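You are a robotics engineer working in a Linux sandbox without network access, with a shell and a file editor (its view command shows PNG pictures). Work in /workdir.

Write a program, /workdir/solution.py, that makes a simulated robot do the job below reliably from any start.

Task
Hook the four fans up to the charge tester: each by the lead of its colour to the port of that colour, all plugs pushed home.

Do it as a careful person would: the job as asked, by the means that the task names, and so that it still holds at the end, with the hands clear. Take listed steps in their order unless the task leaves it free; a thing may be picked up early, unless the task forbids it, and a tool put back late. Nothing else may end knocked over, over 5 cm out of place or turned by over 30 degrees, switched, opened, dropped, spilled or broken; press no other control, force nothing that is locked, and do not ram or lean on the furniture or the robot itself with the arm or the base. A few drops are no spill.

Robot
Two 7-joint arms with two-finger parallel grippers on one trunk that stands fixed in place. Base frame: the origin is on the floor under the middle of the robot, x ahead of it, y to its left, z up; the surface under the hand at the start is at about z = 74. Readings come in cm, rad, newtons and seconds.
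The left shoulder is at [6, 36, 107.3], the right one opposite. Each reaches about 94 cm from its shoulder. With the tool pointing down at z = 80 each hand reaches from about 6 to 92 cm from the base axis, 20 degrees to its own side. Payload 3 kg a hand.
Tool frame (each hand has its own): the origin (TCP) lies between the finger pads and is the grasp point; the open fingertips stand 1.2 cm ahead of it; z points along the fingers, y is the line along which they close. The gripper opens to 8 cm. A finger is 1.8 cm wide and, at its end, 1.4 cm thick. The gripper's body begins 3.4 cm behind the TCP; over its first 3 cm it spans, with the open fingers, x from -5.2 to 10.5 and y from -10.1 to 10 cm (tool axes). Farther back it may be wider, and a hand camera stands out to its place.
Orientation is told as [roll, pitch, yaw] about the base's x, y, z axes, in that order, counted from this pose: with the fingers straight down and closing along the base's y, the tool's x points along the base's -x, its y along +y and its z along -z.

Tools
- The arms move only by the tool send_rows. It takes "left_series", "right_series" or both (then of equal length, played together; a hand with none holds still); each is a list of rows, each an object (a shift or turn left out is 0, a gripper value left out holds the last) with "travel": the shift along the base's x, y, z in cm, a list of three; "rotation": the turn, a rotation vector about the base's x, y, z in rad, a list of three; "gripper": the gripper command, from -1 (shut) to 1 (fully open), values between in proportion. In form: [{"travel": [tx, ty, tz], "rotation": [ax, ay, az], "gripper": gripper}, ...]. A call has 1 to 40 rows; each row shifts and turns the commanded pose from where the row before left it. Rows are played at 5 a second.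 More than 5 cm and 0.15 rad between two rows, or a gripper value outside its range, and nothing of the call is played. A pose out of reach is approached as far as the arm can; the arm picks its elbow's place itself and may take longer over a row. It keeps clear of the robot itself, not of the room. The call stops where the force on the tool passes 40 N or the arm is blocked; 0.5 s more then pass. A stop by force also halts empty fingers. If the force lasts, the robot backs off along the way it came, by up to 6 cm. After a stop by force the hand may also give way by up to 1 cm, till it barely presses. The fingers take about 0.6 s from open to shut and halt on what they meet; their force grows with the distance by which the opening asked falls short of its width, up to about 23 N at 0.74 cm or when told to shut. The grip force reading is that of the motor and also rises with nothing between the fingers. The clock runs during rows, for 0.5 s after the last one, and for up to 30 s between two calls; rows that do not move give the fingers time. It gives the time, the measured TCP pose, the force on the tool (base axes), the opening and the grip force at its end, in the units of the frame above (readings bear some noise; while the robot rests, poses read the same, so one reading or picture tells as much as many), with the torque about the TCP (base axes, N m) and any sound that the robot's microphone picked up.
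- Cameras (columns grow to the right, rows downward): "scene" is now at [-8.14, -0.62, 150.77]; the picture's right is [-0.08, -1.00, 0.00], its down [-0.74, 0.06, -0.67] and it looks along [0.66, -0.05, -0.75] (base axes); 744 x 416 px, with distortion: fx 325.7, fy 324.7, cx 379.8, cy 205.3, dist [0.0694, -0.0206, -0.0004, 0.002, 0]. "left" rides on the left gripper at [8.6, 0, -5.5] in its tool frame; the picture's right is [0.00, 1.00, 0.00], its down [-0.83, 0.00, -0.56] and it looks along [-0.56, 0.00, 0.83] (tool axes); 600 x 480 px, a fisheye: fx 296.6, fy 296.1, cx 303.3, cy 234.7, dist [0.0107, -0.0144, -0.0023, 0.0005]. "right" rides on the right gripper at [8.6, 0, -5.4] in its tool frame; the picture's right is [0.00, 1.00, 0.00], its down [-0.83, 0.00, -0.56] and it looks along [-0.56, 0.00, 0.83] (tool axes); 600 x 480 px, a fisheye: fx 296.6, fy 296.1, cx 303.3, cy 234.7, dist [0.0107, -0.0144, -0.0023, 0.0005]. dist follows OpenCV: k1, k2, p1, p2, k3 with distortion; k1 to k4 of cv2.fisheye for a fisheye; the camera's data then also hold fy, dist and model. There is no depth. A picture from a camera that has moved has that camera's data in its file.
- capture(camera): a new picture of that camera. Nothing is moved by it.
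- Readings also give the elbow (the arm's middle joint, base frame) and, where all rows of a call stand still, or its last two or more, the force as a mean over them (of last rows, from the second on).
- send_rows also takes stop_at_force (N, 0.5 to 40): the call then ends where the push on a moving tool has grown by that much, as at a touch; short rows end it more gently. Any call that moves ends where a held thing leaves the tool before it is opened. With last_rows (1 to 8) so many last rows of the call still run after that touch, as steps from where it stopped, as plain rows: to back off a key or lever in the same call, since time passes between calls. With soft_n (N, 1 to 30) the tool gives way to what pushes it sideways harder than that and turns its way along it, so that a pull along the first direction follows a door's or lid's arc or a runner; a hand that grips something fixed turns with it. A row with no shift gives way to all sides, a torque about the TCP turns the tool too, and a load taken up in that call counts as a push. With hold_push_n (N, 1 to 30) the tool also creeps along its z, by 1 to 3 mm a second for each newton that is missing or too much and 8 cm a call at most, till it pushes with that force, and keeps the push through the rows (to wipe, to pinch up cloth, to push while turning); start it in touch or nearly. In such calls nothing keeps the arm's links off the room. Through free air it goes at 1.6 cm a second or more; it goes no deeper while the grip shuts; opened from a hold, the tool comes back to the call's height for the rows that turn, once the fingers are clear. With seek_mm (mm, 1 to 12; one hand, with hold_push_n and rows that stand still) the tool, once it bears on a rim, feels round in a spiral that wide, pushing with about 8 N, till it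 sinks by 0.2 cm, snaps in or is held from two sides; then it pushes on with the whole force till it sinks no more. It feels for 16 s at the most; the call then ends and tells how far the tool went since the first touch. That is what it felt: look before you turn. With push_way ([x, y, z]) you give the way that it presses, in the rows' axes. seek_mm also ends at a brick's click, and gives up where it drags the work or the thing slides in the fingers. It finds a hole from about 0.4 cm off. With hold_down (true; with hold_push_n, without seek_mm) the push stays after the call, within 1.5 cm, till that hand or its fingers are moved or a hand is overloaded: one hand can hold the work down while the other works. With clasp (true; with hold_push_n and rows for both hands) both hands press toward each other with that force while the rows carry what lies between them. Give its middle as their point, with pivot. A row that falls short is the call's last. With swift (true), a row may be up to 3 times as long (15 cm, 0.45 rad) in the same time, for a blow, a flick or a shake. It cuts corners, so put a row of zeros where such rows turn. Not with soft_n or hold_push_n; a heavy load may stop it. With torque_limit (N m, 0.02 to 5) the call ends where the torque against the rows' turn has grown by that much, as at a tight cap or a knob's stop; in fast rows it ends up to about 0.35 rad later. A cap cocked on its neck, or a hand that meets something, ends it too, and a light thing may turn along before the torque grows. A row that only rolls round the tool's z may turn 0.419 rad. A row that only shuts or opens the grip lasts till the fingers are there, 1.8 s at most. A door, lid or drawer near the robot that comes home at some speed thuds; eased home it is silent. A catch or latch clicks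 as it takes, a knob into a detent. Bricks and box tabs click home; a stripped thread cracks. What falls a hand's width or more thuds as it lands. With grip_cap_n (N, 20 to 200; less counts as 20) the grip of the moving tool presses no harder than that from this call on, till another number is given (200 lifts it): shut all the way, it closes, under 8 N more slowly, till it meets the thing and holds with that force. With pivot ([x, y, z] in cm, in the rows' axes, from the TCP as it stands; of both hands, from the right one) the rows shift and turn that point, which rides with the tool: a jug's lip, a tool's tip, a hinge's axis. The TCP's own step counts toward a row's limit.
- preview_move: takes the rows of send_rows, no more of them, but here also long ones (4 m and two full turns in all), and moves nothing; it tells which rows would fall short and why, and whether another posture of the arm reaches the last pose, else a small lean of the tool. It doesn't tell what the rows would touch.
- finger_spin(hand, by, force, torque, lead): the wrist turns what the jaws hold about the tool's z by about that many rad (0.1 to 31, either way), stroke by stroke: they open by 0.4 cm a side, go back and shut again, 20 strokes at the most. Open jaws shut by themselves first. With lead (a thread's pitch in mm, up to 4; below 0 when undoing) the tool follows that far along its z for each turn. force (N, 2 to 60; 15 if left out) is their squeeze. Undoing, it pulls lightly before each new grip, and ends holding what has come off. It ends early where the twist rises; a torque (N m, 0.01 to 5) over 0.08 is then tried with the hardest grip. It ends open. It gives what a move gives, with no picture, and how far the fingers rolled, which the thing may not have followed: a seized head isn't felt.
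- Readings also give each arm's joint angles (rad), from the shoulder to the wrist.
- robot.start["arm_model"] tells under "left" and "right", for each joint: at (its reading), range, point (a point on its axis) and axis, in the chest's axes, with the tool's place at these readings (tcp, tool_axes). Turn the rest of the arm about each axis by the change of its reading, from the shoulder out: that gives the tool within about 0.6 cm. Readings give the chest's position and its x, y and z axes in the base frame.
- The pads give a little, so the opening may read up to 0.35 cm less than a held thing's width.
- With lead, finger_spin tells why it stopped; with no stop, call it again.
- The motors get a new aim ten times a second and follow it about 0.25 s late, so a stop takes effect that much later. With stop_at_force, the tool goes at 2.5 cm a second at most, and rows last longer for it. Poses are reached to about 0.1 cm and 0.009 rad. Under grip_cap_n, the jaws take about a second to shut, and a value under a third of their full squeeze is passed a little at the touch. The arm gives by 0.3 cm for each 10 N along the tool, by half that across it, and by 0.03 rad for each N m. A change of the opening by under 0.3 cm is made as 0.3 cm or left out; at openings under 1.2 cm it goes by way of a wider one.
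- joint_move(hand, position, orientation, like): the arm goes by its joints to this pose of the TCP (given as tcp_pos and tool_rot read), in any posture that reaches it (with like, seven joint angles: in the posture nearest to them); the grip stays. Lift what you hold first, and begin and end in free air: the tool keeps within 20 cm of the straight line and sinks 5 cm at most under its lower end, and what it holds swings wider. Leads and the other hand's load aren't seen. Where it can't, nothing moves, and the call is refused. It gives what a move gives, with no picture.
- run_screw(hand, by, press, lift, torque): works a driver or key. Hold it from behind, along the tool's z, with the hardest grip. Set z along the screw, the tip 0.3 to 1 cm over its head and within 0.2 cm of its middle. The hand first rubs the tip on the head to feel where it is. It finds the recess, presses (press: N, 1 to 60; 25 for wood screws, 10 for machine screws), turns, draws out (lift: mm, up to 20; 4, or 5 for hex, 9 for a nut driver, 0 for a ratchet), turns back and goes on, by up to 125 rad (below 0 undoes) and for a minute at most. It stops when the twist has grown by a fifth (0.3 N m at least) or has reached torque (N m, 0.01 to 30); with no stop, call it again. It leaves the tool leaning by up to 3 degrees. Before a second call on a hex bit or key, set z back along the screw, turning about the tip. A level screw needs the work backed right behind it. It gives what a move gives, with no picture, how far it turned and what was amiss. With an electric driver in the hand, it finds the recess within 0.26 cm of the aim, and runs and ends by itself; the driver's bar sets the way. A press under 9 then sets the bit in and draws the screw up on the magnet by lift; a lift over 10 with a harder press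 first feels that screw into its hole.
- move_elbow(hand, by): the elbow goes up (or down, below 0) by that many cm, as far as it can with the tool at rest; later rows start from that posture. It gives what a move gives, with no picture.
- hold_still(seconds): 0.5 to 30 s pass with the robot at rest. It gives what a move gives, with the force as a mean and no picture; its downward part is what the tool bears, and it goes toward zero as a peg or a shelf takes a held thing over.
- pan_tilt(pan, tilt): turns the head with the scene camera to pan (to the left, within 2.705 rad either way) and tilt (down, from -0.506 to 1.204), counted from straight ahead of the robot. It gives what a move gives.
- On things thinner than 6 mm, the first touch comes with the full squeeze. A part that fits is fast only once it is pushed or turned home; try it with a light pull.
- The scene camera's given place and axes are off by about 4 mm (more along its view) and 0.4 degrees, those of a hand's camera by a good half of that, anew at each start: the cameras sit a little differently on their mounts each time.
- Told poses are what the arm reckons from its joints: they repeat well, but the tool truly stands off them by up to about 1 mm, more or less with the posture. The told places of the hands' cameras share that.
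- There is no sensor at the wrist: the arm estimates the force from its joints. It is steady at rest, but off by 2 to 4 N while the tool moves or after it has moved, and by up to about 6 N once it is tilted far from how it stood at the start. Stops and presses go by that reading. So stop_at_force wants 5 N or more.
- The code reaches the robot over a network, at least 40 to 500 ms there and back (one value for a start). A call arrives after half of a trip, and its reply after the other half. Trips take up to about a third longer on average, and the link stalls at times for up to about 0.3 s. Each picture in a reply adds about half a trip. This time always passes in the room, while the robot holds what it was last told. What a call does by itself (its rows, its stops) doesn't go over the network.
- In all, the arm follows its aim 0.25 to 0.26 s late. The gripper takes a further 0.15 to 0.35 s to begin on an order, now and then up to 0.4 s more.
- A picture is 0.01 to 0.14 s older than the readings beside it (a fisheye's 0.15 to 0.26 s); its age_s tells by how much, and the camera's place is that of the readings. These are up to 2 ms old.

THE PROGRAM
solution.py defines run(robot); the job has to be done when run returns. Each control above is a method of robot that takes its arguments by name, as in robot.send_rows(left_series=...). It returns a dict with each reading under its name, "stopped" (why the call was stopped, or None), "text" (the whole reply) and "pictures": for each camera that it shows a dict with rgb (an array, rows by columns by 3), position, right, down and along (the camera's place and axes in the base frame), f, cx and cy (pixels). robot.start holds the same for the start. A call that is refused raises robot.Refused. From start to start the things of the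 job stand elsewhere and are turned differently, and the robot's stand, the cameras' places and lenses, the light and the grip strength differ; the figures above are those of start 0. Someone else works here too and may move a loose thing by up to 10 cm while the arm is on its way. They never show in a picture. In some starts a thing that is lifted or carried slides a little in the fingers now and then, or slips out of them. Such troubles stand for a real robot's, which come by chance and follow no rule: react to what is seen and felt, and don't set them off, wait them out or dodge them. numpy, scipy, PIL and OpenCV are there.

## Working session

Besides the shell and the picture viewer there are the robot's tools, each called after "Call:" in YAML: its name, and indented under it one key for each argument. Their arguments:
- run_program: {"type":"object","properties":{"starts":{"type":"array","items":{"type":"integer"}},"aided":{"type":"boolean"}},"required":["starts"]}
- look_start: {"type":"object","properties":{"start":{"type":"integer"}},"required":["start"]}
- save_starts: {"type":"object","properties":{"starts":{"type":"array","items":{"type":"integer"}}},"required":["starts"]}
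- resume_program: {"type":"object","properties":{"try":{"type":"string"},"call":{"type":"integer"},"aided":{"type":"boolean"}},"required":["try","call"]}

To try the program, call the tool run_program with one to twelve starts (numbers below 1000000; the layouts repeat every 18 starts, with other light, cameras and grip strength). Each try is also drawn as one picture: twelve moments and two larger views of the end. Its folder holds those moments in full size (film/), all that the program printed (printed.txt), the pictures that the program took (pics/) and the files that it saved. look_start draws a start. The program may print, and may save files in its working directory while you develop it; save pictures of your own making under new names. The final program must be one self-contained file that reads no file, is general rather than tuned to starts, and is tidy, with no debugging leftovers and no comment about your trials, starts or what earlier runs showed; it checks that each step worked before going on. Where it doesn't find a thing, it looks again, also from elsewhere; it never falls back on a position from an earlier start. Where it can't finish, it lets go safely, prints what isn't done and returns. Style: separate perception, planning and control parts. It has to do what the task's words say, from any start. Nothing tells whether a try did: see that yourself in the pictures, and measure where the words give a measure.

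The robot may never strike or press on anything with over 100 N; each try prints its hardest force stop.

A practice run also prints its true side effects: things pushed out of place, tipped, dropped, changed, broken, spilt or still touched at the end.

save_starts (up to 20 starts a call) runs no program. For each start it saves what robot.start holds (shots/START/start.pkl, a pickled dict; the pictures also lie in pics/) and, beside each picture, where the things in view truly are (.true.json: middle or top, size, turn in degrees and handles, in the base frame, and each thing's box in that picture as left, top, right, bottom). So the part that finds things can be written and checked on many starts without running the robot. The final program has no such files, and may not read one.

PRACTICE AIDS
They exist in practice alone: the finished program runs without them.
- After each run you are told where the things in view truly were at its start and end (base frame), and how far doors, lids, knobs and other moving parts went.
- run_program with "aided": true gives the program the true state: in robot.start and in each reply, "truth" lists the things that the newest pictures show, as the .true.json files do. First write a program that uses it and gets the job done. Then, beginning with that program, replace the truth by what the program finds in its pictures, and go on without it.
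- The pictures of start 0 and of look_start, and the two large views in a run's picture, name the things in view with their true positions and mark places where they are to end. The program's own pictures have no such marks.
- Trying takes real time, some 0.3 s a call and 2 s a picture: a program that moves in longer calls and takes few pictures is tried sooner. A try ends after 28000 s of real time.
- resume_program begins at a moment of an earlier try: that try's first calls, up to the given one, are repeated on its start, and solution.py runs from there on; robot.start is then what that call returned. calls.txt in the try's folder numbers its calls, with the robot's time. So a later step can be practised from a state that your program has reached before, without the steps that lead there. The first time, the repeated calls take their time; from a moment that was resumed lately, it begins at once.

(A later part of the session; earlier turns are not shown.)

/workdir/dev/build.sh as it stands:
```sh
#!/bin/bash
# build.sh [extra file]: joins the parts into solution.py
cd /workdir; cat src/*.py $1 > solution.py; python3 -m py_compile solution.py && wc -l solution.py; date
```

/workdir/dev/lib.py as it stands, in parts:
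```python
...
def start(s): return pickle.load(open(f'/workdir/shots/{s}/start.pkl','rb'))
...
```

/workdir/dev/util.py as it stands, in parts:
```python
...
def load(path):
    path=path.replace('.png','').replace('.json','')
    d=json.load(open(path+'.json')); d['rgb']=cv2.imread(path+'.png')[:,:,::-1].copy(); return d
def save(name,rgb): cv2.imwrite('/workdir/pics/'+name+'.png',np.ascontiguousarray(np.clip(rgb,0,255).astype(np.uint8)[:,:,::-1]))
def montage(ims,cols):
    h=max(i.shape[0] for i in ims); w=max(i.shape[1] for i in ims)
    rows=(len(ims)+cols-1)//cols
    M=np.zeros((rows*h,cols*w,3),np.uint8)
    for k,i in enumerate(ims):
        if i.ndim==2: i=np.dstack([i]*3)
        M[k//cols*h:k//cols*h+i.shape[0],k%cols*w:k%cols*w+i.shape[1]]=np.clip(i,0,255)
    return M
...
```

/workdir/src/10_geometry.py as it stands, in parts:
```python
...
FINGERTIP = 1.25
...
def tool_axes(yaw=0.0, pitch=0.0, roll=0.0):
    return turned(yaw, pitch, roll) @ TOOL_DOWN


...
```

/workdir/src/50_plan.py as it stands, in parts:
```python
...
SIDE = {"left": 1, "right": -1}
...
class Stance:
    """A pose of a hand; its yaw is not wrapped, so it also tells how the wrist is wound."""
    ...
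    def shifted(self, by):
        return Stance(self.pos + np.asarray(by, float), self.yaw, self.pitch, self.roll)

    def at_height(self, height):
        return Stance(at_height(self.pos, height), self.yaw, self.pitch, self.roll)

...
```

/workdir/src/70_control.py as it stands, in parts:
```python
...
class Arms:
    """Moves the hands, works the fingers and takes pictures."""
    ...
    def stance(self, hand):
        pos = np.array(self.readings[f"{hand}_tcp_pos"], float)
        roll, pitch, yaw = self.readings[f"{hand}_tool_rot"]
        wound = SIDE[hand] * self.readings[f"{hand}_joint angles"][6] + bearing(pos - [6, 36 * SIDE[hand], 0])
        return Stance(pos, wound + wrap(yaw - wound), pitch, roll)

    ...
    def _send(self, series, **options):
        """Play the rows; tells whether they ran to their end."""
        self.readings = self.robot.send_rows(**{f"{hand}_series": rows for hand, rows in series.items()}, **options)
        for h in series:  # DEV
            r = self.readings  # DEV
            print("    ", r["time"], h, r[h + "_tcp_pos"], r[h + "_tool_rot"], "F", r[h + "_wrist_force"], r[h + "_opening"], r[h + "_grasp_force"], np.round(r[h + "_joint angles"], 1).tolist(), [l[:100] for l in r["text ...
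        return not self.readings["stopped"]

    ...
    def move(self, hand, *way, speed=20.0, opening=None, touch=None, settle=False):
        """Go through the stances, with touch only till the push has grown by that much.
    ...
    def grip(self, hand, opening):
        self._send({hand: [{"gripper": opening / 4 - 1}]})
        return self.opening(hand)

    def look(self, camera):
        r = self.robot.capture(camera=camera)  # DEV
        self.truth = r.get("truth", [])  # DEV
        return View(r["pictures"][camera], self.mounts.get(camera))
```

Call:
run_program:
  starts: [13,10,2]
  aided: true

```text
start 13: the program ran to its end; ended at 90 s after 49 calls; force stops 0; side effects: none; picture: runs/007_start13/film.png
truly, at the start (base frame, cm): pink lead middle [45.8, -1.2, 74.2]; wide pink plug middle [44.9, 24.4, 74.5], turned 1.0 degrees; narrow pink plug middle [46.5, -26.6, 74.5], turned 179.0 degrees; green lead middle [37.3, -4.6, 74.2]; wide green plug middle [36.6, 21.0, 74.5], turned 2.0 degrees; narrow green plug middle [38.0, -30.1, 74.5], turned -178.0 degrees; yellow lead middle [60.4, -14.7, 74.2]; wide yellow plug middle [59.6, -40.3, 74.5], turned 178.0 degrees; narrow yellow plug middle [61.1, 10.8, 74.5], turned -2.0 degrees; blue lead middle [42.4, -9.7, 74.3]; wide blue plug middle [42.8, -35.2, 74.5], turned 180.0 degrees; narrow blue plug middle [46.7, 14.9, 74.7], turned -22.0 degrees
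truly, at the end (base frame, cm): pink lead middle [45.8, -1.2, 74.2]; wide pink plug middle [44.9, 24.4, 74.5], turned 1.0 degrees; narrow pink plug middle [46.5, -26.6, 74.5], turned 179.0 degrees; green lead middle [37.3, -4.6, 74.2]; wide green plug middle [36.6, 21.0, 74.5], turned 2.0 degrees; narrow green plug middle [38.0, -30.1, 74.5], turned -178.0 degrees; yellow lead middle [60.3, -14.6, 74.2]; wide yellow plug middle [59.2, -40.2, 74.5], turned 178.0 degrees; narrow yellow plug middle [61.1, 10.8, 74.5], turned -1.0 degrees; blue lead middle [42.4, -9.7, 74.3]; wide blue plug middle [42.8, -35.2, 74.5], turned 180.0 degrees; narrow blue plug middle [46.7, 14.9, 74.7], turned -22.0 degrees
, 75.0]), 'narrow yellow plug': ([61.1, 10.8, 74.5], -2.0, 90, [74.0, 75.0])}
     50.8 right [59.65, -39.77, 76.22] [-0.005, -0.005, 0.0] F [0.9, 0.0, 0.5] 0.0 23.9 [0.4, 0.6, -0.4, 2.2, 0.5, 0.4, -0.4] ['stopped in row 11 (right hand): the force on the tool changed by as much as was asked; the commanded']
{'wide yellow plug': ([59.6, -40.3, 74.5], 178.0, 90, [74.0, 75.0]), 'narrow yellow plug': ([61.1, 10.8, 74.5], -2.0, 90, [74.0, 75.0])}
     56.5 right [47.67, -36.78, 76.23] [0.004, -0.005, -0.001] F [-0.5, 0.3, -0.8] 0.0 23.7 [0.4, 0.4, -0.3, 2.6, 0.6, 0.2, -0.5] []
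{'wide yellow plug': ([59.2, -40.2, 74.5], 178.0, 90, [74.0, 75.0]), 'narrow yellow plug': ([61.1, 10.8, 74.5], -2.0, 90, [74.0, 75.0])}
     59.4 right [47.69, -36.8, 84.04] [0.002, -0.005, -0.001] F [0.6, 0.5, 0.2] 0.0 24.1 [0.6, 0.1, -0.6, 2.7, 0.2, 0.4, -0.2] []
{'wide yellow plug': ([59.2, -40.2, 74.5], 178.0, 90, [74.0, 75.0]), 'narrow yellow plug': ([61.1, 10.8, 74.5], -2.0, 90, [74.0, 75.0])}
     63.7 right [45.14, -44.88, 99.98] [0.0, -0.001, -0.002] F [-1.6, 0.3, -1.0] 0.0 23.9 [0.5, -0.5, -0.7, 2.6, -0.4, 0.9, 0.1] []
     67.2 left [61.05, 10.32, 83.93] [0.002, 0.002, 0.0] F [-1.8, 0.1, 0.6] 0.0 27.3 [0.7, 0.5, -0.3, 2.0, 0.2, 0.6, 0.3] []
     70.7 left [61.16, 10.29, 77.52] [0.0, 0.0, 0.0] F [-2.1, -0.2, 1.2] 0.0 26.5 [0.6, 0.7, -0.2, 2.0, 0.2, 0.5, 0.3] []
{'wide yellow plug': ([59.2, -40.2, 74.5], 178.0, 90, [74.0, 75.0]), 'narrow yellow plug': ([61.1, 10.8, 74.5], -2.0, 90, [74.0, 75.0])}
     75.8 left [61.06, 10.23, 76.2] [0.0, 0.0, 0.0] F [-0.2, 0.0, 0.4] 0.0 26.4 [0.6, 0.7, -0.2, 2.0, 0.3, 0.5, 0.3] ['stopped in row 13 (left hand): the force on the tool changed by as much as was asked; the commanded ']
{'wide yellow plug': ([59.2, -40.2, 74.5], 178.0, 90, [74.0, 75.0]), 'narrow yellow plug': ([61.1, 10.8, 74.5], -1.0, 90, [74.0, 75.0])}
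     81.4 left [48.93, 7.24, 76.16] [0.0, 0.0, 0.0] F [-2.5, 0.0, 0.5] 0.0 26.6 [0.8, 0.5, -0.2, 2.3, 0.3, 0.3, 0.4] []
{'wide yellow plug': ([59.2, -40.2, 74.5], 178.0, 90, [74.0, 75.0]), 'narrow yellow plug': ([61.1, 10.8, 74.5], -1.0, 90, [74.0, 75.0])}
     84.7 left [48.91, 7.27, 84.01] [0.0, 0.0, 0.0] F [-2.5, -0.8, 0.0] 0.0 26.0 [0.9, 0.3, -0.2, 2.3, 0.2, 0.5, 0.5] []
{'wide yellow plug': ([59.2, -40.2, 74.5], 178.0, 90, [74.0, 75.0]), 'narrow yellow plug': ([61.1, 10.8, 74.5], -1.0, 90, [74.0, 75.0])}
     89.4 left [44.92, 45.01, 99.94] [-0.002, 0.0, 0.0] F [-1.9, -0.1, 1.6] 0.0 26.8 [0.4, -0.4, -0.6, 2.6, -0.3, 0.9, 0.0] []

start 10: the program crashed; ended at 3 s after 3 calls; force stops 0; side effects: none; picture: runs/007_start10/film.png
truly, at the start (base frame, cm): pink lead middle [60.6, 4.0, 74.2]; wide pink plug middle [61.5, 29.6, 74.5], turned -3.0 degrees; narrow pink plug middle [61.6, -21.4, 74.5], turned -173.0 degrees; green lead middle [48.8, -1.9, 74.2]; wide green plug middle [48.6, 23.7, 74.5], turned 0.0 degrees; narrow green plug middle [48.9, -27.3, 74.5], turned -180.0 degrees; yellow lead middle [64.5, 2.9, 74.2]; wide yellow plug middle [64.1, -22.7, 74.5], turned 180.0 degrees; narrow yellow plug middle [64.9, 28.4, 74.5], turned -1.0 degrees; blue lead middle [57.5, -2.8, 74.2]; wide blue plug middle [59.0, -28.4, 74.5], turned -177.0 degrees; narrow blue plug middle [56.3, 22.6, 74.5], turned 3.0 degrees
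truly, at the end (base frame, cm): pink lead middle [60.6, 4.0, 74.2]; wide pink plug middle [61.5, 29.6, 74.5], turned -3.0 degrees; narrow pink plug middle [61.6, -21.4, 74.5], turned -173.0 degrees; green lead middle [48.8, -1.9, 74.2]; wide green plug middle [48.6, 23.7, 74.5], turned 0.0 degrees; narrow green plug middle [48.9, -27.3, 74.5], turned -180.0 degrees; yellow lead middle [64.5, 2.9, 74.2]; wide yellow plug middle [64.1, -22.7, 74.5], turned 180.0 degrees; narrow yellow plug middle [64.9, 28.4, 74.5], turned -1.0 degrees; blue lead middle [57.5, -2.8, 74.2]; wide blue plug middle [59.0, -28.4, 74.5], turned -177.0 degrees; narrow blue plug middle [56.3, 22.6, 74.5], turned 3.0 degrees
mounts {'left': [-0.1373945614164986, -0.2341956916209208, -0.049330475475217336, 0.0015736399613061676, -0.0017468075394077311, -0.00115246082201419], 'right': [0.042062492064563944, -0.007489738018848499, 0.21673696301153209, 0.0001944001366435386, 0.00015072692837302262, -0.0006076401440635473]}
     2.2 left [53.87, 20.03, 105.85] [0.0, 0.225, 0.0] F [0.2, -0.4, 0.1] 8.0 0.1 [0.2, 0.0, 0.1, 2.1, 0.1, 1.3, 0.3] []
     2.2 right [53.91, -19.99, 105.86] [-0.001, 0.227, -0.002] F [1.3, 0.0, -3.9] 8.0 0.0 [0.1, 0.0, 0.2, 2.1, 0.1, 1.3, 0.3] []
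again [-0.019 -0.005  0.037  0.    -0.001 -0.002]
again [-0.007  0.014 -0.013 -0.     0.     0.001]
Traceback (most recent call last):
  File "solution.py", line 566, in run
    print(b.frame)
          ^^^^^^^
AttributeError: 'NoneType' object has no attribute 'frame'

start 2: the program crashed; ended at 4 s after 3 calls; force stops 0; side effects: none; picture: runs/007_start2/film.png
truly, at the start (base frame, cm): pink lead middle [56.6, -6.4, 74.3]; wide pink plug middle [59.1, 18.6, 74.5], turned 3.0 degrees; narrow pink plug middle [57.4, -30.8, 74.5], turned -157.0 degrees; green lead middle [44.7, -6.4, 74.2]; wide green plug middle [46.2, 19.1, 74.5], turned -4.0 degrees; narrow green plug middle [43.0, -31.9, 74.5], turned 176.0 degrees; yellow lead middle [67.2, -3.7, 74.2]; wide yellow plug middle [66.4, -29.3, 74.5], turned 178.0 degrees; narrow yellow plug middle [68.1, 21.8, 74.5], turned -2.0 degrees; blue lead middle [58.2, -18.2, 74.2]; wide blue plug middle [63.3, -43.1, 74.5], turned -170.0 degrees; narrow blue plug middle [53.7, 6.7, 74.5], turned 5.0 degrees
truly, at the end (base frame, cm): pink lead middle [56.6, -6.4, 74.3]; wide pink plug middle [59.1, 18.6, 74.5], turned 3.0 degrees; narrow pink plug middle [57.4, -30.8, 74.5], turned -157.0 degrees; green lead middle [44.7, -6.4, 74.2]; wide green plug middle [46.2, 19.1, 74.5], turned -4.0 degrees; narrow green plug middle [43.0, -31.9, 74.5], turned 176.0 degrees; yellow lead middle [67.2, -3.7, 74.2]; wide yellow plug middle [66.4, -29.3, 74.5], turned 178.0 degrees; narrow yellow plug middle [68.1, 21.8, 74.5], turned -2.0 degrees; blue lead middle [58.2, -18.2, 74.2]; wide blue plug middle [63.3, -43.1, 74.5], turned -170.0 degrees; narrow blue plug middle [53.7, 6.7, 74.5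], turned 5.0 degrees
mounts {'left': [0.2142693072632228, 0.0018344503786212702, -0.27379546173852815, -0.0001979528067474114, 0.0014690574638054888, -0.0013453644126718612], 'right': [-0.08786685709437782, 0.09156080851353701, -0.12626542634096127, -0.000717706065166246, -0.001419872927198971, -0.001619665296634941]}
     2.7 left [53.94, 20.04, 105.85] [0.001, 0.226, 0.001] F [-0.3, 0.2, -1.7] 7.99 0.0 [0.3, 0.0, 0.0, 2.1, 0.1, 1.3, 0.3] []
     2.7 right [53.93, -19.98, 105.84] [-0.002, 0.23, -0.002] F [1.3, -0.6, -0.3] 7.99 0.0 [0.1, 0.0, 0.2, 2.0, 0.1, 1.3, 0.3] []
again [ 0.025  0.029 -0.006 -0.     0.001  0.001]
again [-0.002  0.023  0.04  -0.     0.     0.001]
Traceback (most recent call last):
  File "solution.py", line 566, in run
    print(b.frame)
          ^^^^^^^
AttributeError: 'NoneType' object has no attribute 'frame'
```

```bash
cd /workdir; grep -v '^{' runs/007_start13/printed.txt | head -42 | cut -c1-200; cd dev; python3 -c "
from util import *
ims=[]
for s in (10,2):
    fs=[f for f in sorted(glob.glob(f'../runs/007_start{s}/pics/*.png')) if '/000_' not in f]
    ims+=[load(f)['rgb'][::-1,::-1] for f in fs[:1]]
fs=[f for f in sorted(glob.glob(f'../runs/007_start13/pics/*.png')) if '/000_' not in f and 'scene' not in f]
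ims+=[load(fs[i])['rgb'][::-1,::-1] for i in (2,4,11,12)]
save('a',montage(ims,3))"
```

```text
mounts {'left': [0.1273695650432022, 0.2803944115174255, -0.3609129095618295, -0.0022197626295106885, 0.0003089248092229598, -0.002448336487417036], 'right': [0.05459377531068583, 0.24328731996705957,
     2.6 left [53.93, 20.04, 105.84] [0.0, 0.223, -0.002] F [-2.1, -0.8, -0.8] 7.99 0.1 [0.4, 0.0, -0.1, 2.1, 0.1, 1.3, 0.3] []
     2.6 right [53.96, -19.94, 105.9] [-0.002, 0.228, -0.002] F [-0.5, -0.5, 1.6] 7.99 0.1 [0.1, 0.0, 0.2, 2.0, 0.1, 1.3, 0.3] []
again [ 0.052 -0.016  0.061  0.     0.001  0.001]
again [ 0.007  0.017 -0.06  -0.     0.     0.001]
Pose(pos=array([ 62.6, -12. ,  74. ]), axes=array([[1., 0., 0.],
       [0., 1., 0.],
       [0., 0., 1.]]))
     9.5 right [44.96, -45.09, 100.04] [0.005, -0.005, 0.0] F [-1.4, -1.3, 1.4] 7.99 0.1 [-0.1, -0.4, -0.1, 2.6, -0.0, 0.8, -0.2] []
     12.3 left [58.58, 18.99, 85.2] [-0.002, -0.37, 0.005] F [-0.8, -0.3, 0.4] 7.99 0.1 [0.6, 0.3, -0.3, 2.4, -0.4, 0.0, 0.7] []
     15.2 left [58.6, 6.98, 85.19] [0.002, -0.375, -0.002] F [-1.3, -1.1, -2.0] 7.99 0.1 [0.8, 0.4, -0.3, 2.2, -0.4, 0.2, 0.9] []
     18.3 left [58.58, -5.98, 85.24] [0.002, -0.375, -0.002] F [0.3, 1.6, 1.2] 7.99 0.1 [0.9, 0.6, -0.3, 1.9, -0.3, 0.4, 1.0] []
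     21.5 left [58.64, -17.94, 85.25] [-0.005, -0.372, 0.002] F [0.8, 0.1, -0.4] 7.99 0.1 [1.0, 0.8, -0.2, 1.5, -0.2, 0.6, 1.1] []
('yellow', 'wide') 2 [ 62.27 -19.79  77.54] 0.3
('pink', 'wide') 2 [ 62.23 -14.58  77.55] 0.4
('pink', 'narrow') 2 [62.11 19.5  77.6 ] 0.2
   heading 0.26857199939892096
('blue', 'wide') 2 [62.21 -9.37 77.57] 0.4
('green', 'wide') 3 [62.21 -4.16 77.55] 0.4
('green', 'narrow') 3 [62.17  7.53 77.59] 0.3
   heading -0.2194948968529209
     26.9 left [45.03, 44.94, 100.05] [0.0, -0.005, 0.004] F [-1.8, 0.7, -0.1] 7.99 0.0 [0.3, -0.4, -0.6, 2.6, -0.3, 0.9, 0.0] []
     29.9 right [58.53, -43.0, 85.24] [-0.001, -0.373, -0.002] F [-0.3, 0.1, -0.3] 7.99 0.1 [-0.2, 0.3, 0.1, 2.5, 0.4, -0.0, -0.5] []
     33.0 right [58.62, -31.03, 85.24] [0.0, -0.373, -0.002] F [0.9, -1.2, 0.3] 7.99 0.0 [0.4, 0.3, -0.2, 2.5, 0.4, -0.0, -0.2] []
     36.1 right [58.59, -17.97, 85.22] [-0.002, -0.372, 0.005] F [-0.5, -1.2, -0.9] 7.99 0.0 [0.9, 0.4, -0.5, 2.4, 0.4, 0.0, 0.1] []
     39.1 right [58.56, -6.0, 85.22] [-0.003, -0.379, 0.004] F [-1.6, -1.1, -0.4] 7.99 0.0 [1.2, 0.5, -0.6, 2.2, 0.3, 0.2, 0.4] []
('yellow', 'wide') 3 [ 62.35 -19.83  77.58] 0.2
('yellow', 'narrow') 3 [ 62.35 -31.54  77.58] 0.3
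   heading -1.0177774980683249e-13
('pink', 'wide') 2 [ 62.32 -14.61  77.6 ] 0.3
('blue', 'wide') 2 [62.34 -9.41 77.6 ] 0.3
('blue', 'narrow') 2 [ 62.33 -43.53  77.6 ] 0.3
   heading -0.5371321970092119
('green', 'wide') 2 [62.35 -4.21 77.58] 0.3
     42.9 right [59.63, -39.84, 84.01] [0.005, 0.004, 0.002] F [0.9, -0.6, -1.0] 0.0 24.0 [0.5, 0.4, -0.5, 2.2, 0.4, 0.6, -0.4] []
     46.5 right [59.68, -39.75, 77.45] [-0.005, 0.003, -0.002] F [-0.4, 0.2, 1.1] 0.0 23.7 [0.4, 0.6, -0.4, 2.2, 0.5, 0.5, -0.4] []
     50.8 right [59.65, -39.77, 76.22] [-0.005, -0.005, 0.0] F [0.9, 0.0, 0.5] 0.0 23.9 [0.4, 0.6, -0.4, 2.2, 0.5, 0.4, -0.4] ['stopped in row 11 (right hand): the force on the tool changed by as much
     56.5 right [47.67, -36.78, 76.23] [0.004, -0.005, -0.001] F [-0.5, 0.3, -0.8] 0.0 23.7 [0.4, 0.4, -0.3, 2.6, 0.6, 0.2, -0.5] []
     59.4 right [47.69, -36.8, 84.04] [0.002, -0.005, -0.001] F [0.6, 0.5, 0.2] 0.0 24.1 [0.6, 0.1, -0.6, 2.7, 0.2, 0.4, -0.2] []
     63.7 right [45.14, -44.88, 99.98] [0.0, -0.001, -0.002] F [-1.6, 0.3, -1.0] 0.0 23.9 [0.5, -0.5, -0.7, 2.6, -0.4, 0.9, 0.1] []
     67.2 left [61.05, 10.32, 83.93] [0.002, 0.002, 0.0] F [-1.8, 0.1, 0.6] 0.0 27.3 [0.7, 0.5, -0.3, 2.0, 0.2, 0.6, 0.3] []
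     70.7 left [61.16, 10.29, 77.52] [0.0, 0.0, 0.0] F [-2.1, -0.2, 1.2] 0.0 26.5 [0.6, 0.7, -0.2, 2.0, 0.2, 0.5, 0.3] []
```

View /workdir/pics/a.png

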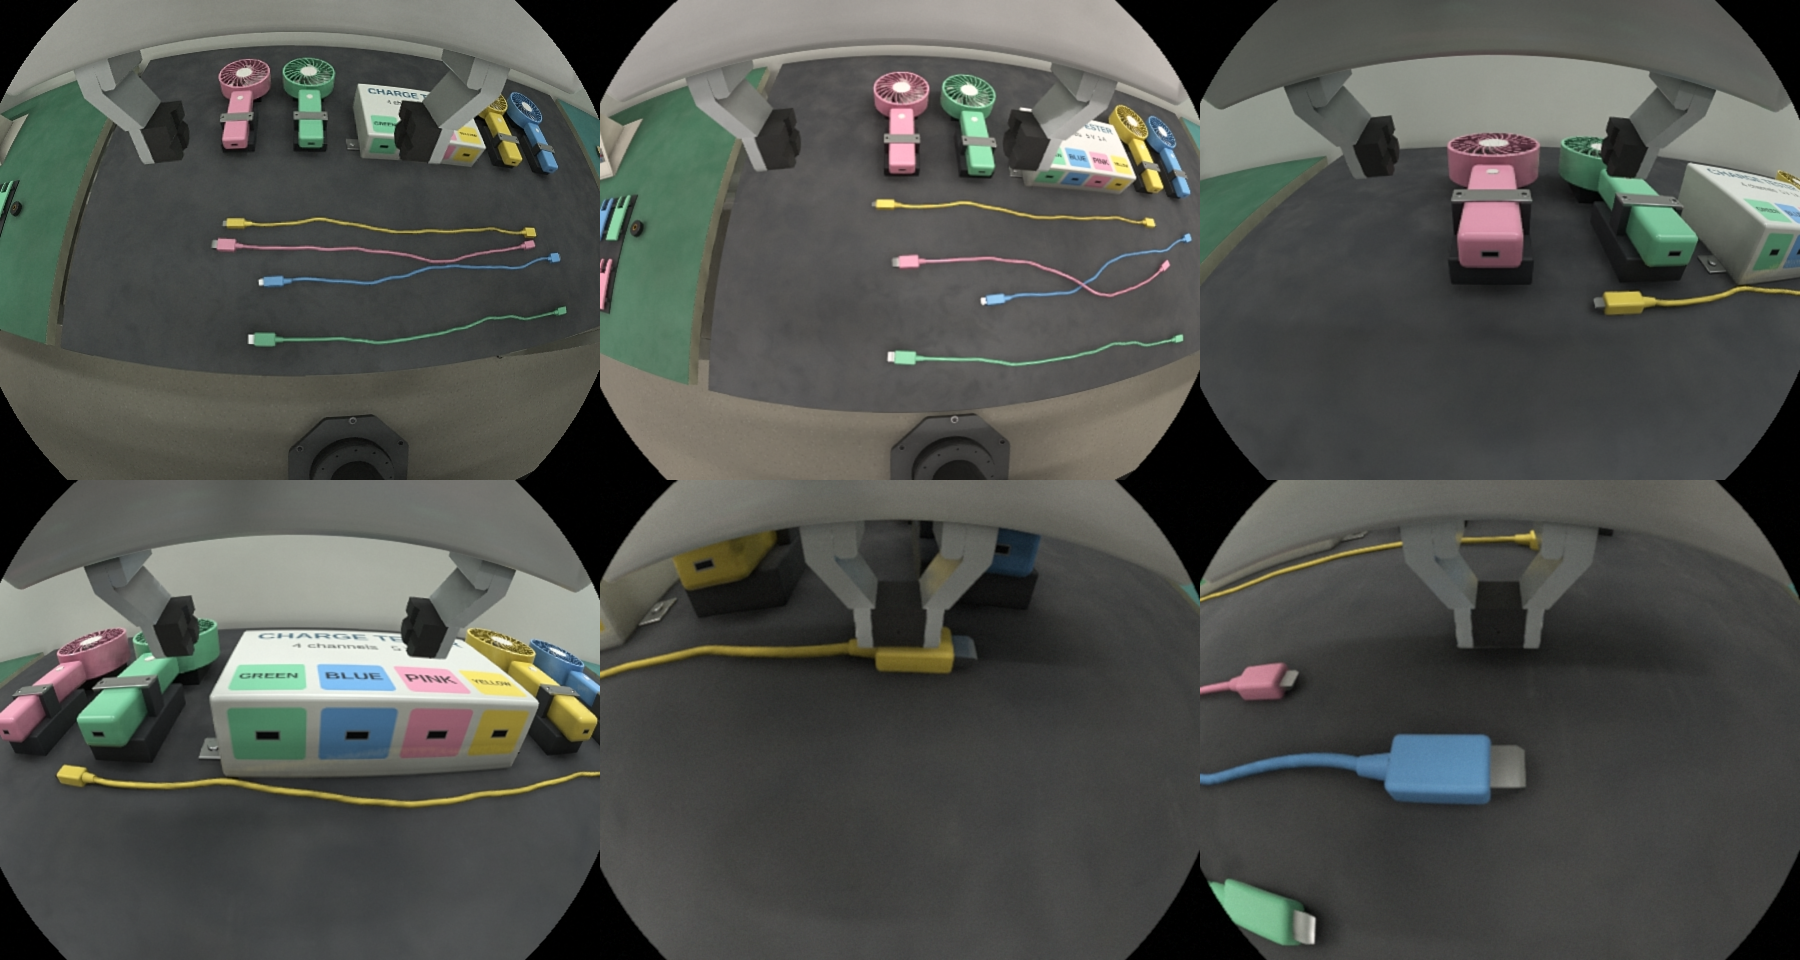

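```bash
cd /workdir; grep -n "50.8" runs/007_start13/calls.txt; cat > dev/e4.py <<'EOF'

def run(robot):
    np.set_printoptions(precision=3, suppress=True, linewidth=200)
    a = Arms(robot)
    def tr(n, c=None):
        a.look(c or h); T = {x["name"]: (x["centre"], x["yaw"], x["tilt"], x["foot_top_z"]) for x in a.truth if n in x["name"] and "plug" in x["name"]}; print(T); return T
    h = "right"
    s = a.stance(h).shifted([0, 0, -0.2])
    a.move(h, s)
    a.move(h, s.shifted([-3, 0.3, 0]), speed=3); tr("yellow")
    a.move(h, s.shifted([-9, 2, 0]), speed=3); tr("yellow")
    a.move(h, a.stance(h).at_height(10)); tr("yellow")
    a.move(h, Stance(np.array([45, 45 * SIDE[h], 100.0])))
    h = "left"
    s = Stance(np.array([61.1, 10.5, 76.25]))
    a.move(h, s.at_height(10), opening=0)
    a.move(h, s.shifted([0, 0, 0.5]))
    a._send({h: [{}] * 8}, hold_push_n=5); tr("yellow")
    a._send({h: [{"travel": [-0.4, -0.1, 0]}] * 25}, hold_push_n=5); tr("yellow")
    a.move(h, a.stance(h).at_height(10)); tr("yellow")
EOF
dev/build.sh dev/e4.py
```

```text
26:26 50.8 s send_rows
573 solution.py
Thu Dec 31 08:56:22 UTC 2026
```

Call:
resume_program:
  try: "007_start13"
  call: 26
  aided: true

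```text
start 13: the program ran to its end; ended at 82 s after 16 calls; force stops 0; side effects: none; picture: runs/008_start13/film.png
truly, at the start (base frame, cm): pink lead middle [45.8, -1.2, 74.2]; wide pink plug middle [44.9, 24.4, 74.5], turned 1.0 degrees; narrow pink plug middle [46.5, -26.6, 74.5], turned 179.0 degrees; green lead middle [37.3, -4.6, 74.2]; wide green plug middle [36.6, 21.0, 74.5], turned 2.0 degrees; narrow green plug middle [38.0, -30.1, 74.5], turned -178.0 degrees; yellow lead middle [60.4, -14.7, 74.2]; wide yellow plug middle [59.6, -40.3, 74.5], turned 178.0 degrees; narrow yellow plug middle [61.1, 10.8, 74.5], turned -2.0 degrees; blue lead middle [42.4, -9.7, 74.3]; wide blue plug middle [42.8, -35.2, 74.5], turned 180.0 degrees; narrow blue plug middle [46.7, 14.9, 74.7], turned -22.0 degrees
truly, at the end (base frame, cm): pink lead middle [45.8, -1.2, 74.2]; wide pink plug middle [44.9, 24.4, 74.5], turned 1.0 degrees; narrow pink plug middle [46.5, -26.6, 74.5], turned 179.0 degrees; green lead middle [37.3, -4.6, 74.2]; wide green plug middle [36.6, 21.0, 74.5], turned 2.0 degrees; narrow green plug middle [38.0, -30.1, 74.5], turned -178.0 degrees; yellow lead middle [57.5, -14.7, 74.2]; wide yellow plug middle [51.6, -38.9, 74.5], turned 157.0 degrees; narrow yellow plug middle [53.4, 9.3, 74.5], turned 27.0 degrees; blue lead middle [42.4, -9.7, 74.3]; wide blue plug middle [42.8, -35.2, 74.5], turned 180.0 degrees; narrow blue plug middle [46.7, 14.9, 74.7], turned -22.0 degrees
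     52.3 right [59.64, -39.75, 76.22] [-0.005, -0.007, 0.0] F [1.8, -0.4, 4.5] 0.0 23.7 [0.4, 0.6, -0.4, 2.2, 0.5, 0.4, -0.4] []
     54.8 right [56.81, -39.54, 76.21] [0.002, -0.009, -0.002] F [3.5, -2.8, 7.8] 0.0 24.3 [0.4, 0.6, -0.4, 2.3, 0.6, 0.4, -0.5] []
{'wide yellow plug': ([57.2, -40.2, 74.5], 175.0, 90, [74.0, 75.0]), 'narrow yellow plug': ([61.1, 10.8, 74.5], -2.0, 90, [74.0, 75.0])}
     58.9 right [50.83, -37.77, 76.24] [-0.014, -0.011, -0.004] F [4.5, -2.6, 13.9] 0.0 23.7 [0.4, 0.5, -0.3, 2.5, 0.6, 0.2, -0.5] []
{'wide yellow plug': ([51.9, -38.9, 74.5], 162.0, 90, [74.0, 75.1]), 'narrow yellow plug': ([61.1, 10.8, 74.5], -2.0, 90, [74.0, 75.0])}
     61.2 right [50.41, -37.78, 83.38] [-0.01, 0.003, -0.002] F [-1.6, 0.5, -1.4] 0.0 23.6 [0.6, 0.2, -0.6, 2.6, 0.3, 0.4, -0.3] []
{'wide yellow plug': ([51.6, -38.8, 74.5], 158.0, 90, [74.0, 75.0]), 'narrow yellow plug': ([61.1, 10.8, 74.5], -2.0, 90, [74.0, 75.0])}
     64.1 right [45.02, -44.95, 100.03] [0.007, -0.003, -0.002] F [0.3, 0.9, -0.4] 0.0 24.0 [0.5, -0.5, -0.7, 2.6, -0.4, 0.9, 0.1] []
     67.6 left [61.07, 10.43, 83.98] [0.0, 0.0, 0.0] F [-0.7, 0.6, 1.1] 0.0 26.3 [0.7, 0.5, -0.3, 2.0, 0.2, 0.6, 0.3] []
     69.3 left [61.11, 10.55, 76.8] [0.0, 0.0, 0.0] F [-1.3, -0.6, -0.7] 0.0 26.9 [0.6, 0.7, -0.2, 2.0, 0.3, 0.5, 0.3] []
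     71.8 left [61.12, 10.55, 76.17] [0.0, 0.0, 0.0] F [-3.3, 0.0, 3.8] 0.0 26.5 [0.6, 0.7, -0.2, 2.0, 0.3, 0.5, 0.3] []
{'wide yellow plug': ([51.6, -38.8, 74.5], 158.0, 90, [74.0, 75.0]), 'narrow yellow plug': ([61.1, 10.8, 74.5], -2.0, 90, [74.0, 75.0])}
     78.3 left [51.11, 8.08, 75.99] [0.0, 0.0, 0.0] F [-0.5, 0.8, -0.8] 0.0 26.4 [0.8, 0.6, -0.2, 2.2, 0.3, 0.4, 0.4] []
{'wide yellow plug': ([51.6, -38.9, 74.5], 157.0, 90, [74.0, 75.0]), 'narrow yellow plug': ([53.0, 9.1, 74.8], 26.0, 90, [74.0, 75.6])}
     80.8 left [51.08, 8.1, 84.04] [0.0, 0.0, 0.0] F [-0.7, -0.8, -1.8] 0.0 26.0 [0.8, 0.4, -0.3, 2.3, 0.2, 0.5, 0.4] []
{'wide yellow plug': ([51.6, -38.9, 74.5], 157.0, 90, [74.0, 75.0]), 'narrow yellow plug': ([53.4, 9.3, 74.5], 27.0, 90, [74.0, 75.0])}
```

```bash
cd /workdir; cat > dev/e4.py <<'EOF'

def run(robot):
    np.set_printoptions(precision=3, suppress=True, linewidth=200)
    a = Arms(robot)
    def tr(n, c=None):
        a.look(c or h); T = {x["name"]: (x["centre"], x["yaw"], x["tilt"], x["foot_top_z"]) for x in a.truth if n in x["name"] and "plug" in x["name"]}; print(T); return T
    T = {t["name"]: t for t in robot.start["truth"]}
    a.move("left", Stance(np.array([45, 45, 100.0])))
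    for h, n, tip, pitch in (("right", "wide yellow", 0.45, -0.25), ("right", "narrow pink", 0.35, -0.25), ("right", "narrow green", 0.55, -0.25), ("left", "narrow yellow", 0.45, -0.25), ("left", "wide pink", 0.35, -0.25), ("left", "wide green", 0.55, -0.25)):
        t = T[n + " plug"]
        if n == "narrow yellow": a.move("right", Stance(np.array([45, -45, 100.0])))
        yaw = (math.radians(t["yaw"]) + math.pi / 2) % math.pi - math.pi / 2
        s = Stance(at_height(t["centre"], tip) - tool_axes(yaw, pitch)[:, 2] * FINGERTIP, yaw, pitch)
        print(n, tip, t["centre"], s.pos)
        a.move(h, s.at_height(8), opening=7)
        a.move(h, s.shifted([0, 0, 1.5]), speed=8)
        a.move(h, s, speed=1.5, touch=7); tr(n)
        a.grip(h, 0); tr(n)
        a.move(h, s.shifted([-2, 0, 6]), speed=8); tr(n)
        a.move(h, s.shifted([-2, 0, 0.3]), speed=8)
        a.grip(h, 7)
        a.move(h, s.shifted([-2, 0, 7]))
EOF
dev/build.sh dev/e4.py
```

```text
575 solution.py
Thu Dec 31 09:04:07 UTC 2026
```

Call:
run_program:
  starts: [13]
  aided: true

```text
start 13: the program ran to its end; ended at 119 s after 68 calls; force stops 0; side effects: none; picture: runs/009_start13/film.png
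truly, at the start (base frame, cm): pink lead middle [45.8, -1.2, 74.2]; wide pink plug middle [44.9, 24.4, 74.5], turned 1.0 degrees; narrow pink plug middle [46.5, -26.6, 74.5], turned 179.0 degrees; green lead middle [37.3, -4.6, 74.2]; wide green plug middle [36.6, 21.0, 74.5], turned 2.0 degrees; narrow green plug middle [38.0, -30.1, 74.5], turned -178.0 degrees; yellow lead middle [60.4, -14.7, 74.2]; wide yellow plug middle [59.6, -40.3, 74.5], turned 178.0 degrees; narrow yellow plug middle [61.1, 10.8, 74.5], turned -2.0 degrees; blue lead middle [42.4, -9.7, 74.3]; wide blue plug middle [42.8, -35.2, 74.5], turned 180.0 degrees; narrow blue plug middle [46.7, 14.9, 74.7], turned -22.0 degrees
truly, at the end (base frame, cm): pink lead middle [44.3, -1.0, 74.2]; wide pink plug middle [42.9, 24.5, 74.5], turned 3.0 degrees; narrow pink plug middle [44.9, -26.4, 74.5], turned 179.0 degrees; green lead middle [35.9, -4.5, 74.2]; wide green plug middle [34.7, 21.0, 74.5], turned 2.0 degrees; narrow green plug middle [36.1, -29.9, 74.5], turned 178.0 degrees; yellow lead middle [58.9, -14.6, 74.3]; wide yellow plug middle [57.9, -40.1, 74.5], turned 177.0 degrees; narrow yellow plug middle [59.5, 10.9, 74.5], turned -1.0 degrees; blue lead middle [42.5, -9.6, 74.3]; wide blue plug middle [42.8, -35.2, 74.5], turned 180.0 degrees; narrow blue plug middle [46.5, 15.2, 74.6], turned -19.0 degrees
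51, 0.018] F [-1.3, -0.8, -0.2] 7.04 0.0 [0.8, 0.2, -0.5, 2.8, -0.2, -0.1, 0.5] []
     87.6 left [44.69, 24.4, 77.01] [0.007, -0.249, 0.014] F [-1.2, -1.2, 2.0] 7.04 0.1 [0.7, 0.4, -0.4, 2.8, -0.2, -0.2, 0.6] []
     89.9 left [44.55, 24.4, 75.59] [-0.003, -0.248, 0.017] F [-1.8, 0.6, 1.8] 7.04 0.1 [0.6, 0.5, -0.4, 2.8, -0.2, -0.3, 0.6] []
{'wide pink plug': ([44.8, 23.8, 74.7], 1.0, 99, [73.8, 75.5])}
     92.6 left [44.53, 24.4, 75.64] [-0.007, -0.25, 0.018] F [-1.2, 0.9, 2.9] 4.46 34.0 [0.6, 0.5, -0.3, 2.8, -0.2, -0.3, 0.6] []
{'wide pink plug': ([44.8, 24.4, 74.7], 1.0, 99, [73.8, 75.6])}
     95.2 left [42.64, 24.39, 81.47] [0.007, -0.248, 0.021] F [-1.4, -0.9, -0.5] 4.46 33.8 [0.9, 0.2, -0.6, 2.9, -0.1, -0.1, 0.5] []
{'wide pink plug': ([42.9, 24.4, 80.5], 2.0, 100, [79.7, 81.4])}
     97.9 left [42.59, 24.39, 75.84] [-0.002, -0.248, 0.015] F [-1.5, -0.1, 0.9] 4.46 34.2 [0.7, 0.4, -0.4, 2.8, -0.2, -0.3, 0.6] []
     99.4 left [42.6, 24.38, 75.85] [-0.002, -0.248, 0.015] F [-1.5, 0.0, 0.9] 6.97 0.1 [0.7, 0.4, -0.4, 2.8, -0.2, -0.3, 0.6] []
     101.1 left [42.6, 24.43, 82.62] [-0.004, -0.248, 0.017] F [-0.7, -1.5, -0.9] 6.97 0.0 [1.0, 0.2, -0.7, 2.9, -0.1, -0.1, 0.4] []
wide green 0.55 [36.6, 21.0, 74.5] [36.291 20.989 75.761]
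     102.8 left [36.33, 21.05, 82.04] [0.002, -0.256, 0.038] F [-0.3, 0.8, 0.1] 6.97 0.0 [1.6, 0.2, -1.0, 3.0, 0.2, -0.2, 0.5] []
     104.7 left [36.28, 20.9, 77.22] [0.007, -0.248, 0.029] F [-1.3, -0.5, -0.4] 6.97 0.0 [1.1, 0.4, -0.5, 3.0, -0.1, -0.3, 0.7] []
     107.0 left [36.29, 20.99, 75.81] [-0.004, -0.248, 0.033] F [0.4, -0.4, 0.7] 6.97 0.1 [1.0, 0.4, -0.5, 2.9, -0.1, -0.4, 0.8] []
{'wide green plug': ([36.7, 20.8, 74.5], 1.0, 90, [74.0, 75.0])}
     109.6 left [36.27, 21.01, 75.76] [-0.003, -0.248, 0.038] F [-0.7, 0.4, -0.4] 4.48 33.9 [1.0, 0.4, -0.5, 2.9, -0.1, -0.4, 0.8] []
{'wide green plug': ([36.8, 21.0, 74.5], 3.0, 91, [74.0, 75.1])}
     112.3 left [34.32, 21.02, 81.74] [0.0, -0.256, 0.037] F [-1.2, -0.9, 0.9] 4.48 33.5 [1.2, 0.1, -0.4, 3.0, 0.8, -0.2, 0.1] []
{'wide green plug': ([34.8, 21.0, 80.5], 3.0, 92, [79.9, 81.1])}
     114.9 left [34.3, 20.97, 76.1] [-0.005, -0.248, 0.031] F [-0.2, -0.1, 1.2] 4.48 33.9 [0.8, 0.4, -0.1, 3.0, 0.3, -0.4, 0.4] []
     116.5 left [34.29, 20.97, 76.11] [-0.004, -0.248, 0.031] F [-0.2, -0.2, 1.2] 6.98 0.1 [0.8, 0.4, -0.1, 3.0, 0.3, -0.4, 0.4] []
     118.4 left [34.34, 20.94, 82.76] [0.002, -0.251, 0.038] F [-2.9, 0.0, 0.2] 6.98 0.1 [1.7, 0.1, -0.8, 2.9, 1.2, -0.1, -0.3] []
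```

```bash
cd /workdir; r=$(ls -d runs/* | tail -1); echo $r; awk '/^[a-z]/{print} /^\{/{print substr(p,1,100), $0} {p=$0}' $r/printed.txt; cd dev; python3 -c "
from util import *
fs=[f for f in sorted(glob.glob('../$r/pics/*.png')) if '/000_' not in f]
save('a',montage([load(f)['rgb'][260:420,150:450][::-1,::-1] for f in fs],6))"
```

```text
runs/009_start13
wide yellow 0.45 [59.6, -40.3, 74.5] [ 59.291 -40.289  75.661]
     10.3 right [59.3, -40.25, 75.69] [0.0, -0.255, -0.035] F [-0.8, -2.8, 0.0] 7.0 0.0 [-0.1, 0.6,  {'wide yellow plug': ([59.6, -40.3, 74.6], 179.0, 96, [73.9, 75.4])}
     13.0 right [59.41, -40.36, 76.07] [0.005, -0.257, -0.04] F [-0.6, -0.9, 7.4] 3.47 34.2 [-0.1, 0 {'wide yellow plug': ([60.0, -39.9, 75.0], 180.0, 107, [73.7, 76.2])}
     15.7 right [57.18, -40.21, 81.22] [-0.001, -0.244, -0.031] F [-1.4, 1.1, -1.7] 3.47 34.3 [-0.1, {'wide yellow plug': ([57.8, -39.8, 80.1], 180.0, 108, [78.8, 81.4])}
narrow pink 0.35 [46.5, -26.6, 74.5] [ 46.191 -26.595  75.561]
     28.4 right [46.2, -26.6, 75.58] [0.002, -0.251, -0.017] F [0.3, -0.2, 2.1] 6.97 0.0 [0.4, 0.5,  {'narrow pink plug': ([46.5, -26.5, 74.6], 179.0, 97, [73.9, 75.4])}
     31.0 right [46.19, -26.6, 75.62] [0.005, -0.253, -0.019] F [0.6, -0.9, 3.5] 4.19 34.1 [0.4, 0.5 {'narrow pink plug': ([46.6, -26.6, 74.7], 179.0, 98, [73.9, 75.4])}
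     34.0 right [44.15, -26.6, 81.49] [-0.003, -0.244, -0.016] F [-0.5, -1.9, -0.3] 4.19 33.9 [0.7,  {'narrow pink plug': ([44.6, -26.6, 80.5], 180.0, 98, [79.7, 81.3])}
narrow green 0.55 [38.0, -30.1, 74.5] [ 37.691 -30.111  75.761]
     47.4 right [37.68, -30.2, 75.73] [0.0, -0.251, 0.035] F [-1.1, 0.6, -0.5] 7.0 0.0 [1.1, 0.5, -0 {'narrow green plug': ([38.0, -30.1, 74.6], -178.0, 93, [74.0, 75.2])}
     50.0 right [37.7, -30.2, 75.74] [0.0, -0.251, 0.035] F [-1.6, -1.2, -1.0] 4.25 33.4 [1.1, 0.5,  {'narrow green plug': ([38.1, -30.2, 74.6], -179.0, 93, [73.9, 75.2])}
     52.7 right [35.75, -30.13, 81.76] [0.0, -0.251, 0.035] F [-0.5, 1.3, -0.4] 4.25 33.6 [1.1, 0.2, {'narrow green plug': ([36.1, -30.1, 80.6], -179.0, 93, [80.0, 81.2])}
narrow yellow 0.45 [61.1, 10.8, 74.5] [60.791 10.811 75.661]
     71.4 left [60.82, 10.73, 75.66] [0.002, -0.249, -0.036] F [-0.7, 0.3, 0.8] 7.0 0.1 [0.6, 0.7, - {'narrow yellow plug': ([61.2, 10.9, 74.6], -1.0, 94, [73.9, 75.2])}
     74.4 left [60.79, 10.76, 75.67] [0.0, -0.25, -0.028] F [-2.2, 0.9, -0.3] 4.25 33.7 [0.6, 0.7, - {'narrow yellow plug': ([61.4, 10.7, 74.6], -2.0, 94, [73.9, 75.3])}
     77.0 left [58.77, 10.8, 81.64] [0.002, -0.25, -0.036] F [-1.4, 0.3, -0.5] 4.25 33.9 [0.6, 0.5,  {'narrow yellow plug': ([59.4, 10.7, 80.6], -2.0, 94, [79.9, 81.2])}
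wide pink 0.35 [44.9, 24.4, 74.5] [44.591 24.395 75.561]
     89.9 left [44.55, 24.4, 75.59] [-0.003, -0.248, 0.017] F [-1.8, 0.6, 1.8] 7.04 0.1 [0.6, 0.5, - {'wide pink plug': ([44.8, 23.8, 74.7], 1.0, 99, [73.8, 75.5])}
     92.6 left [44.53, 24.4, 75.64] [-0.007, -0.25, 0.018] F [-1.2, 0.9, 2.9] 4.46 34.0 [0.6, 0.5, - {'wide pink plug': ([44.8, 24.4, 74.7], 1.0, 99, [73.8, 75.6])}
     95.2 left [42.64, 24.39, 81.47] [0.007, -0.248, 0.021] F [-1.4, -0.9, -0.5] 4.46 33.8 [0.9, 0.2 {'wide pink plug': ([42.9, 24.4, 80.5], 2.0, 100, [79.7, 81.4])}
wide green 0.55 [36.6, 21.0, 74.5] [36.291 20.989 75.761]
     107.0 left [36.29, 20.99, 75.81] [-0.004, -0.248, 0.033] F [0.4, -0.4, 0.7] 6.97 0.1 [1.0, 0.4, {'wide green plug': ([36.7, 20.8, 74.5], 1.0, 90, [74.0, 75.0])}
     109.6 left [36.27, 21.01, 75.76] [-0.003, -0.248, 0.038] F [-0.7, 0.4, -0.4] 4.48 33.9 [1.0, 0. {'wide green plug': ([36.8, 21.0, 74.5], 3.0, 91, [74.0, 75.1])}
     112.3 left [34.32, 21.02, 81.74] [0.0, -0.256, 0.037] F [-1.2, -0.9, 0.9] 4.48 33.5 [1.2, 0.1,  {'wide green plug': ([34.8, 21.0, 80.5], 3.0, 92, [79.9, 81.1])}
```

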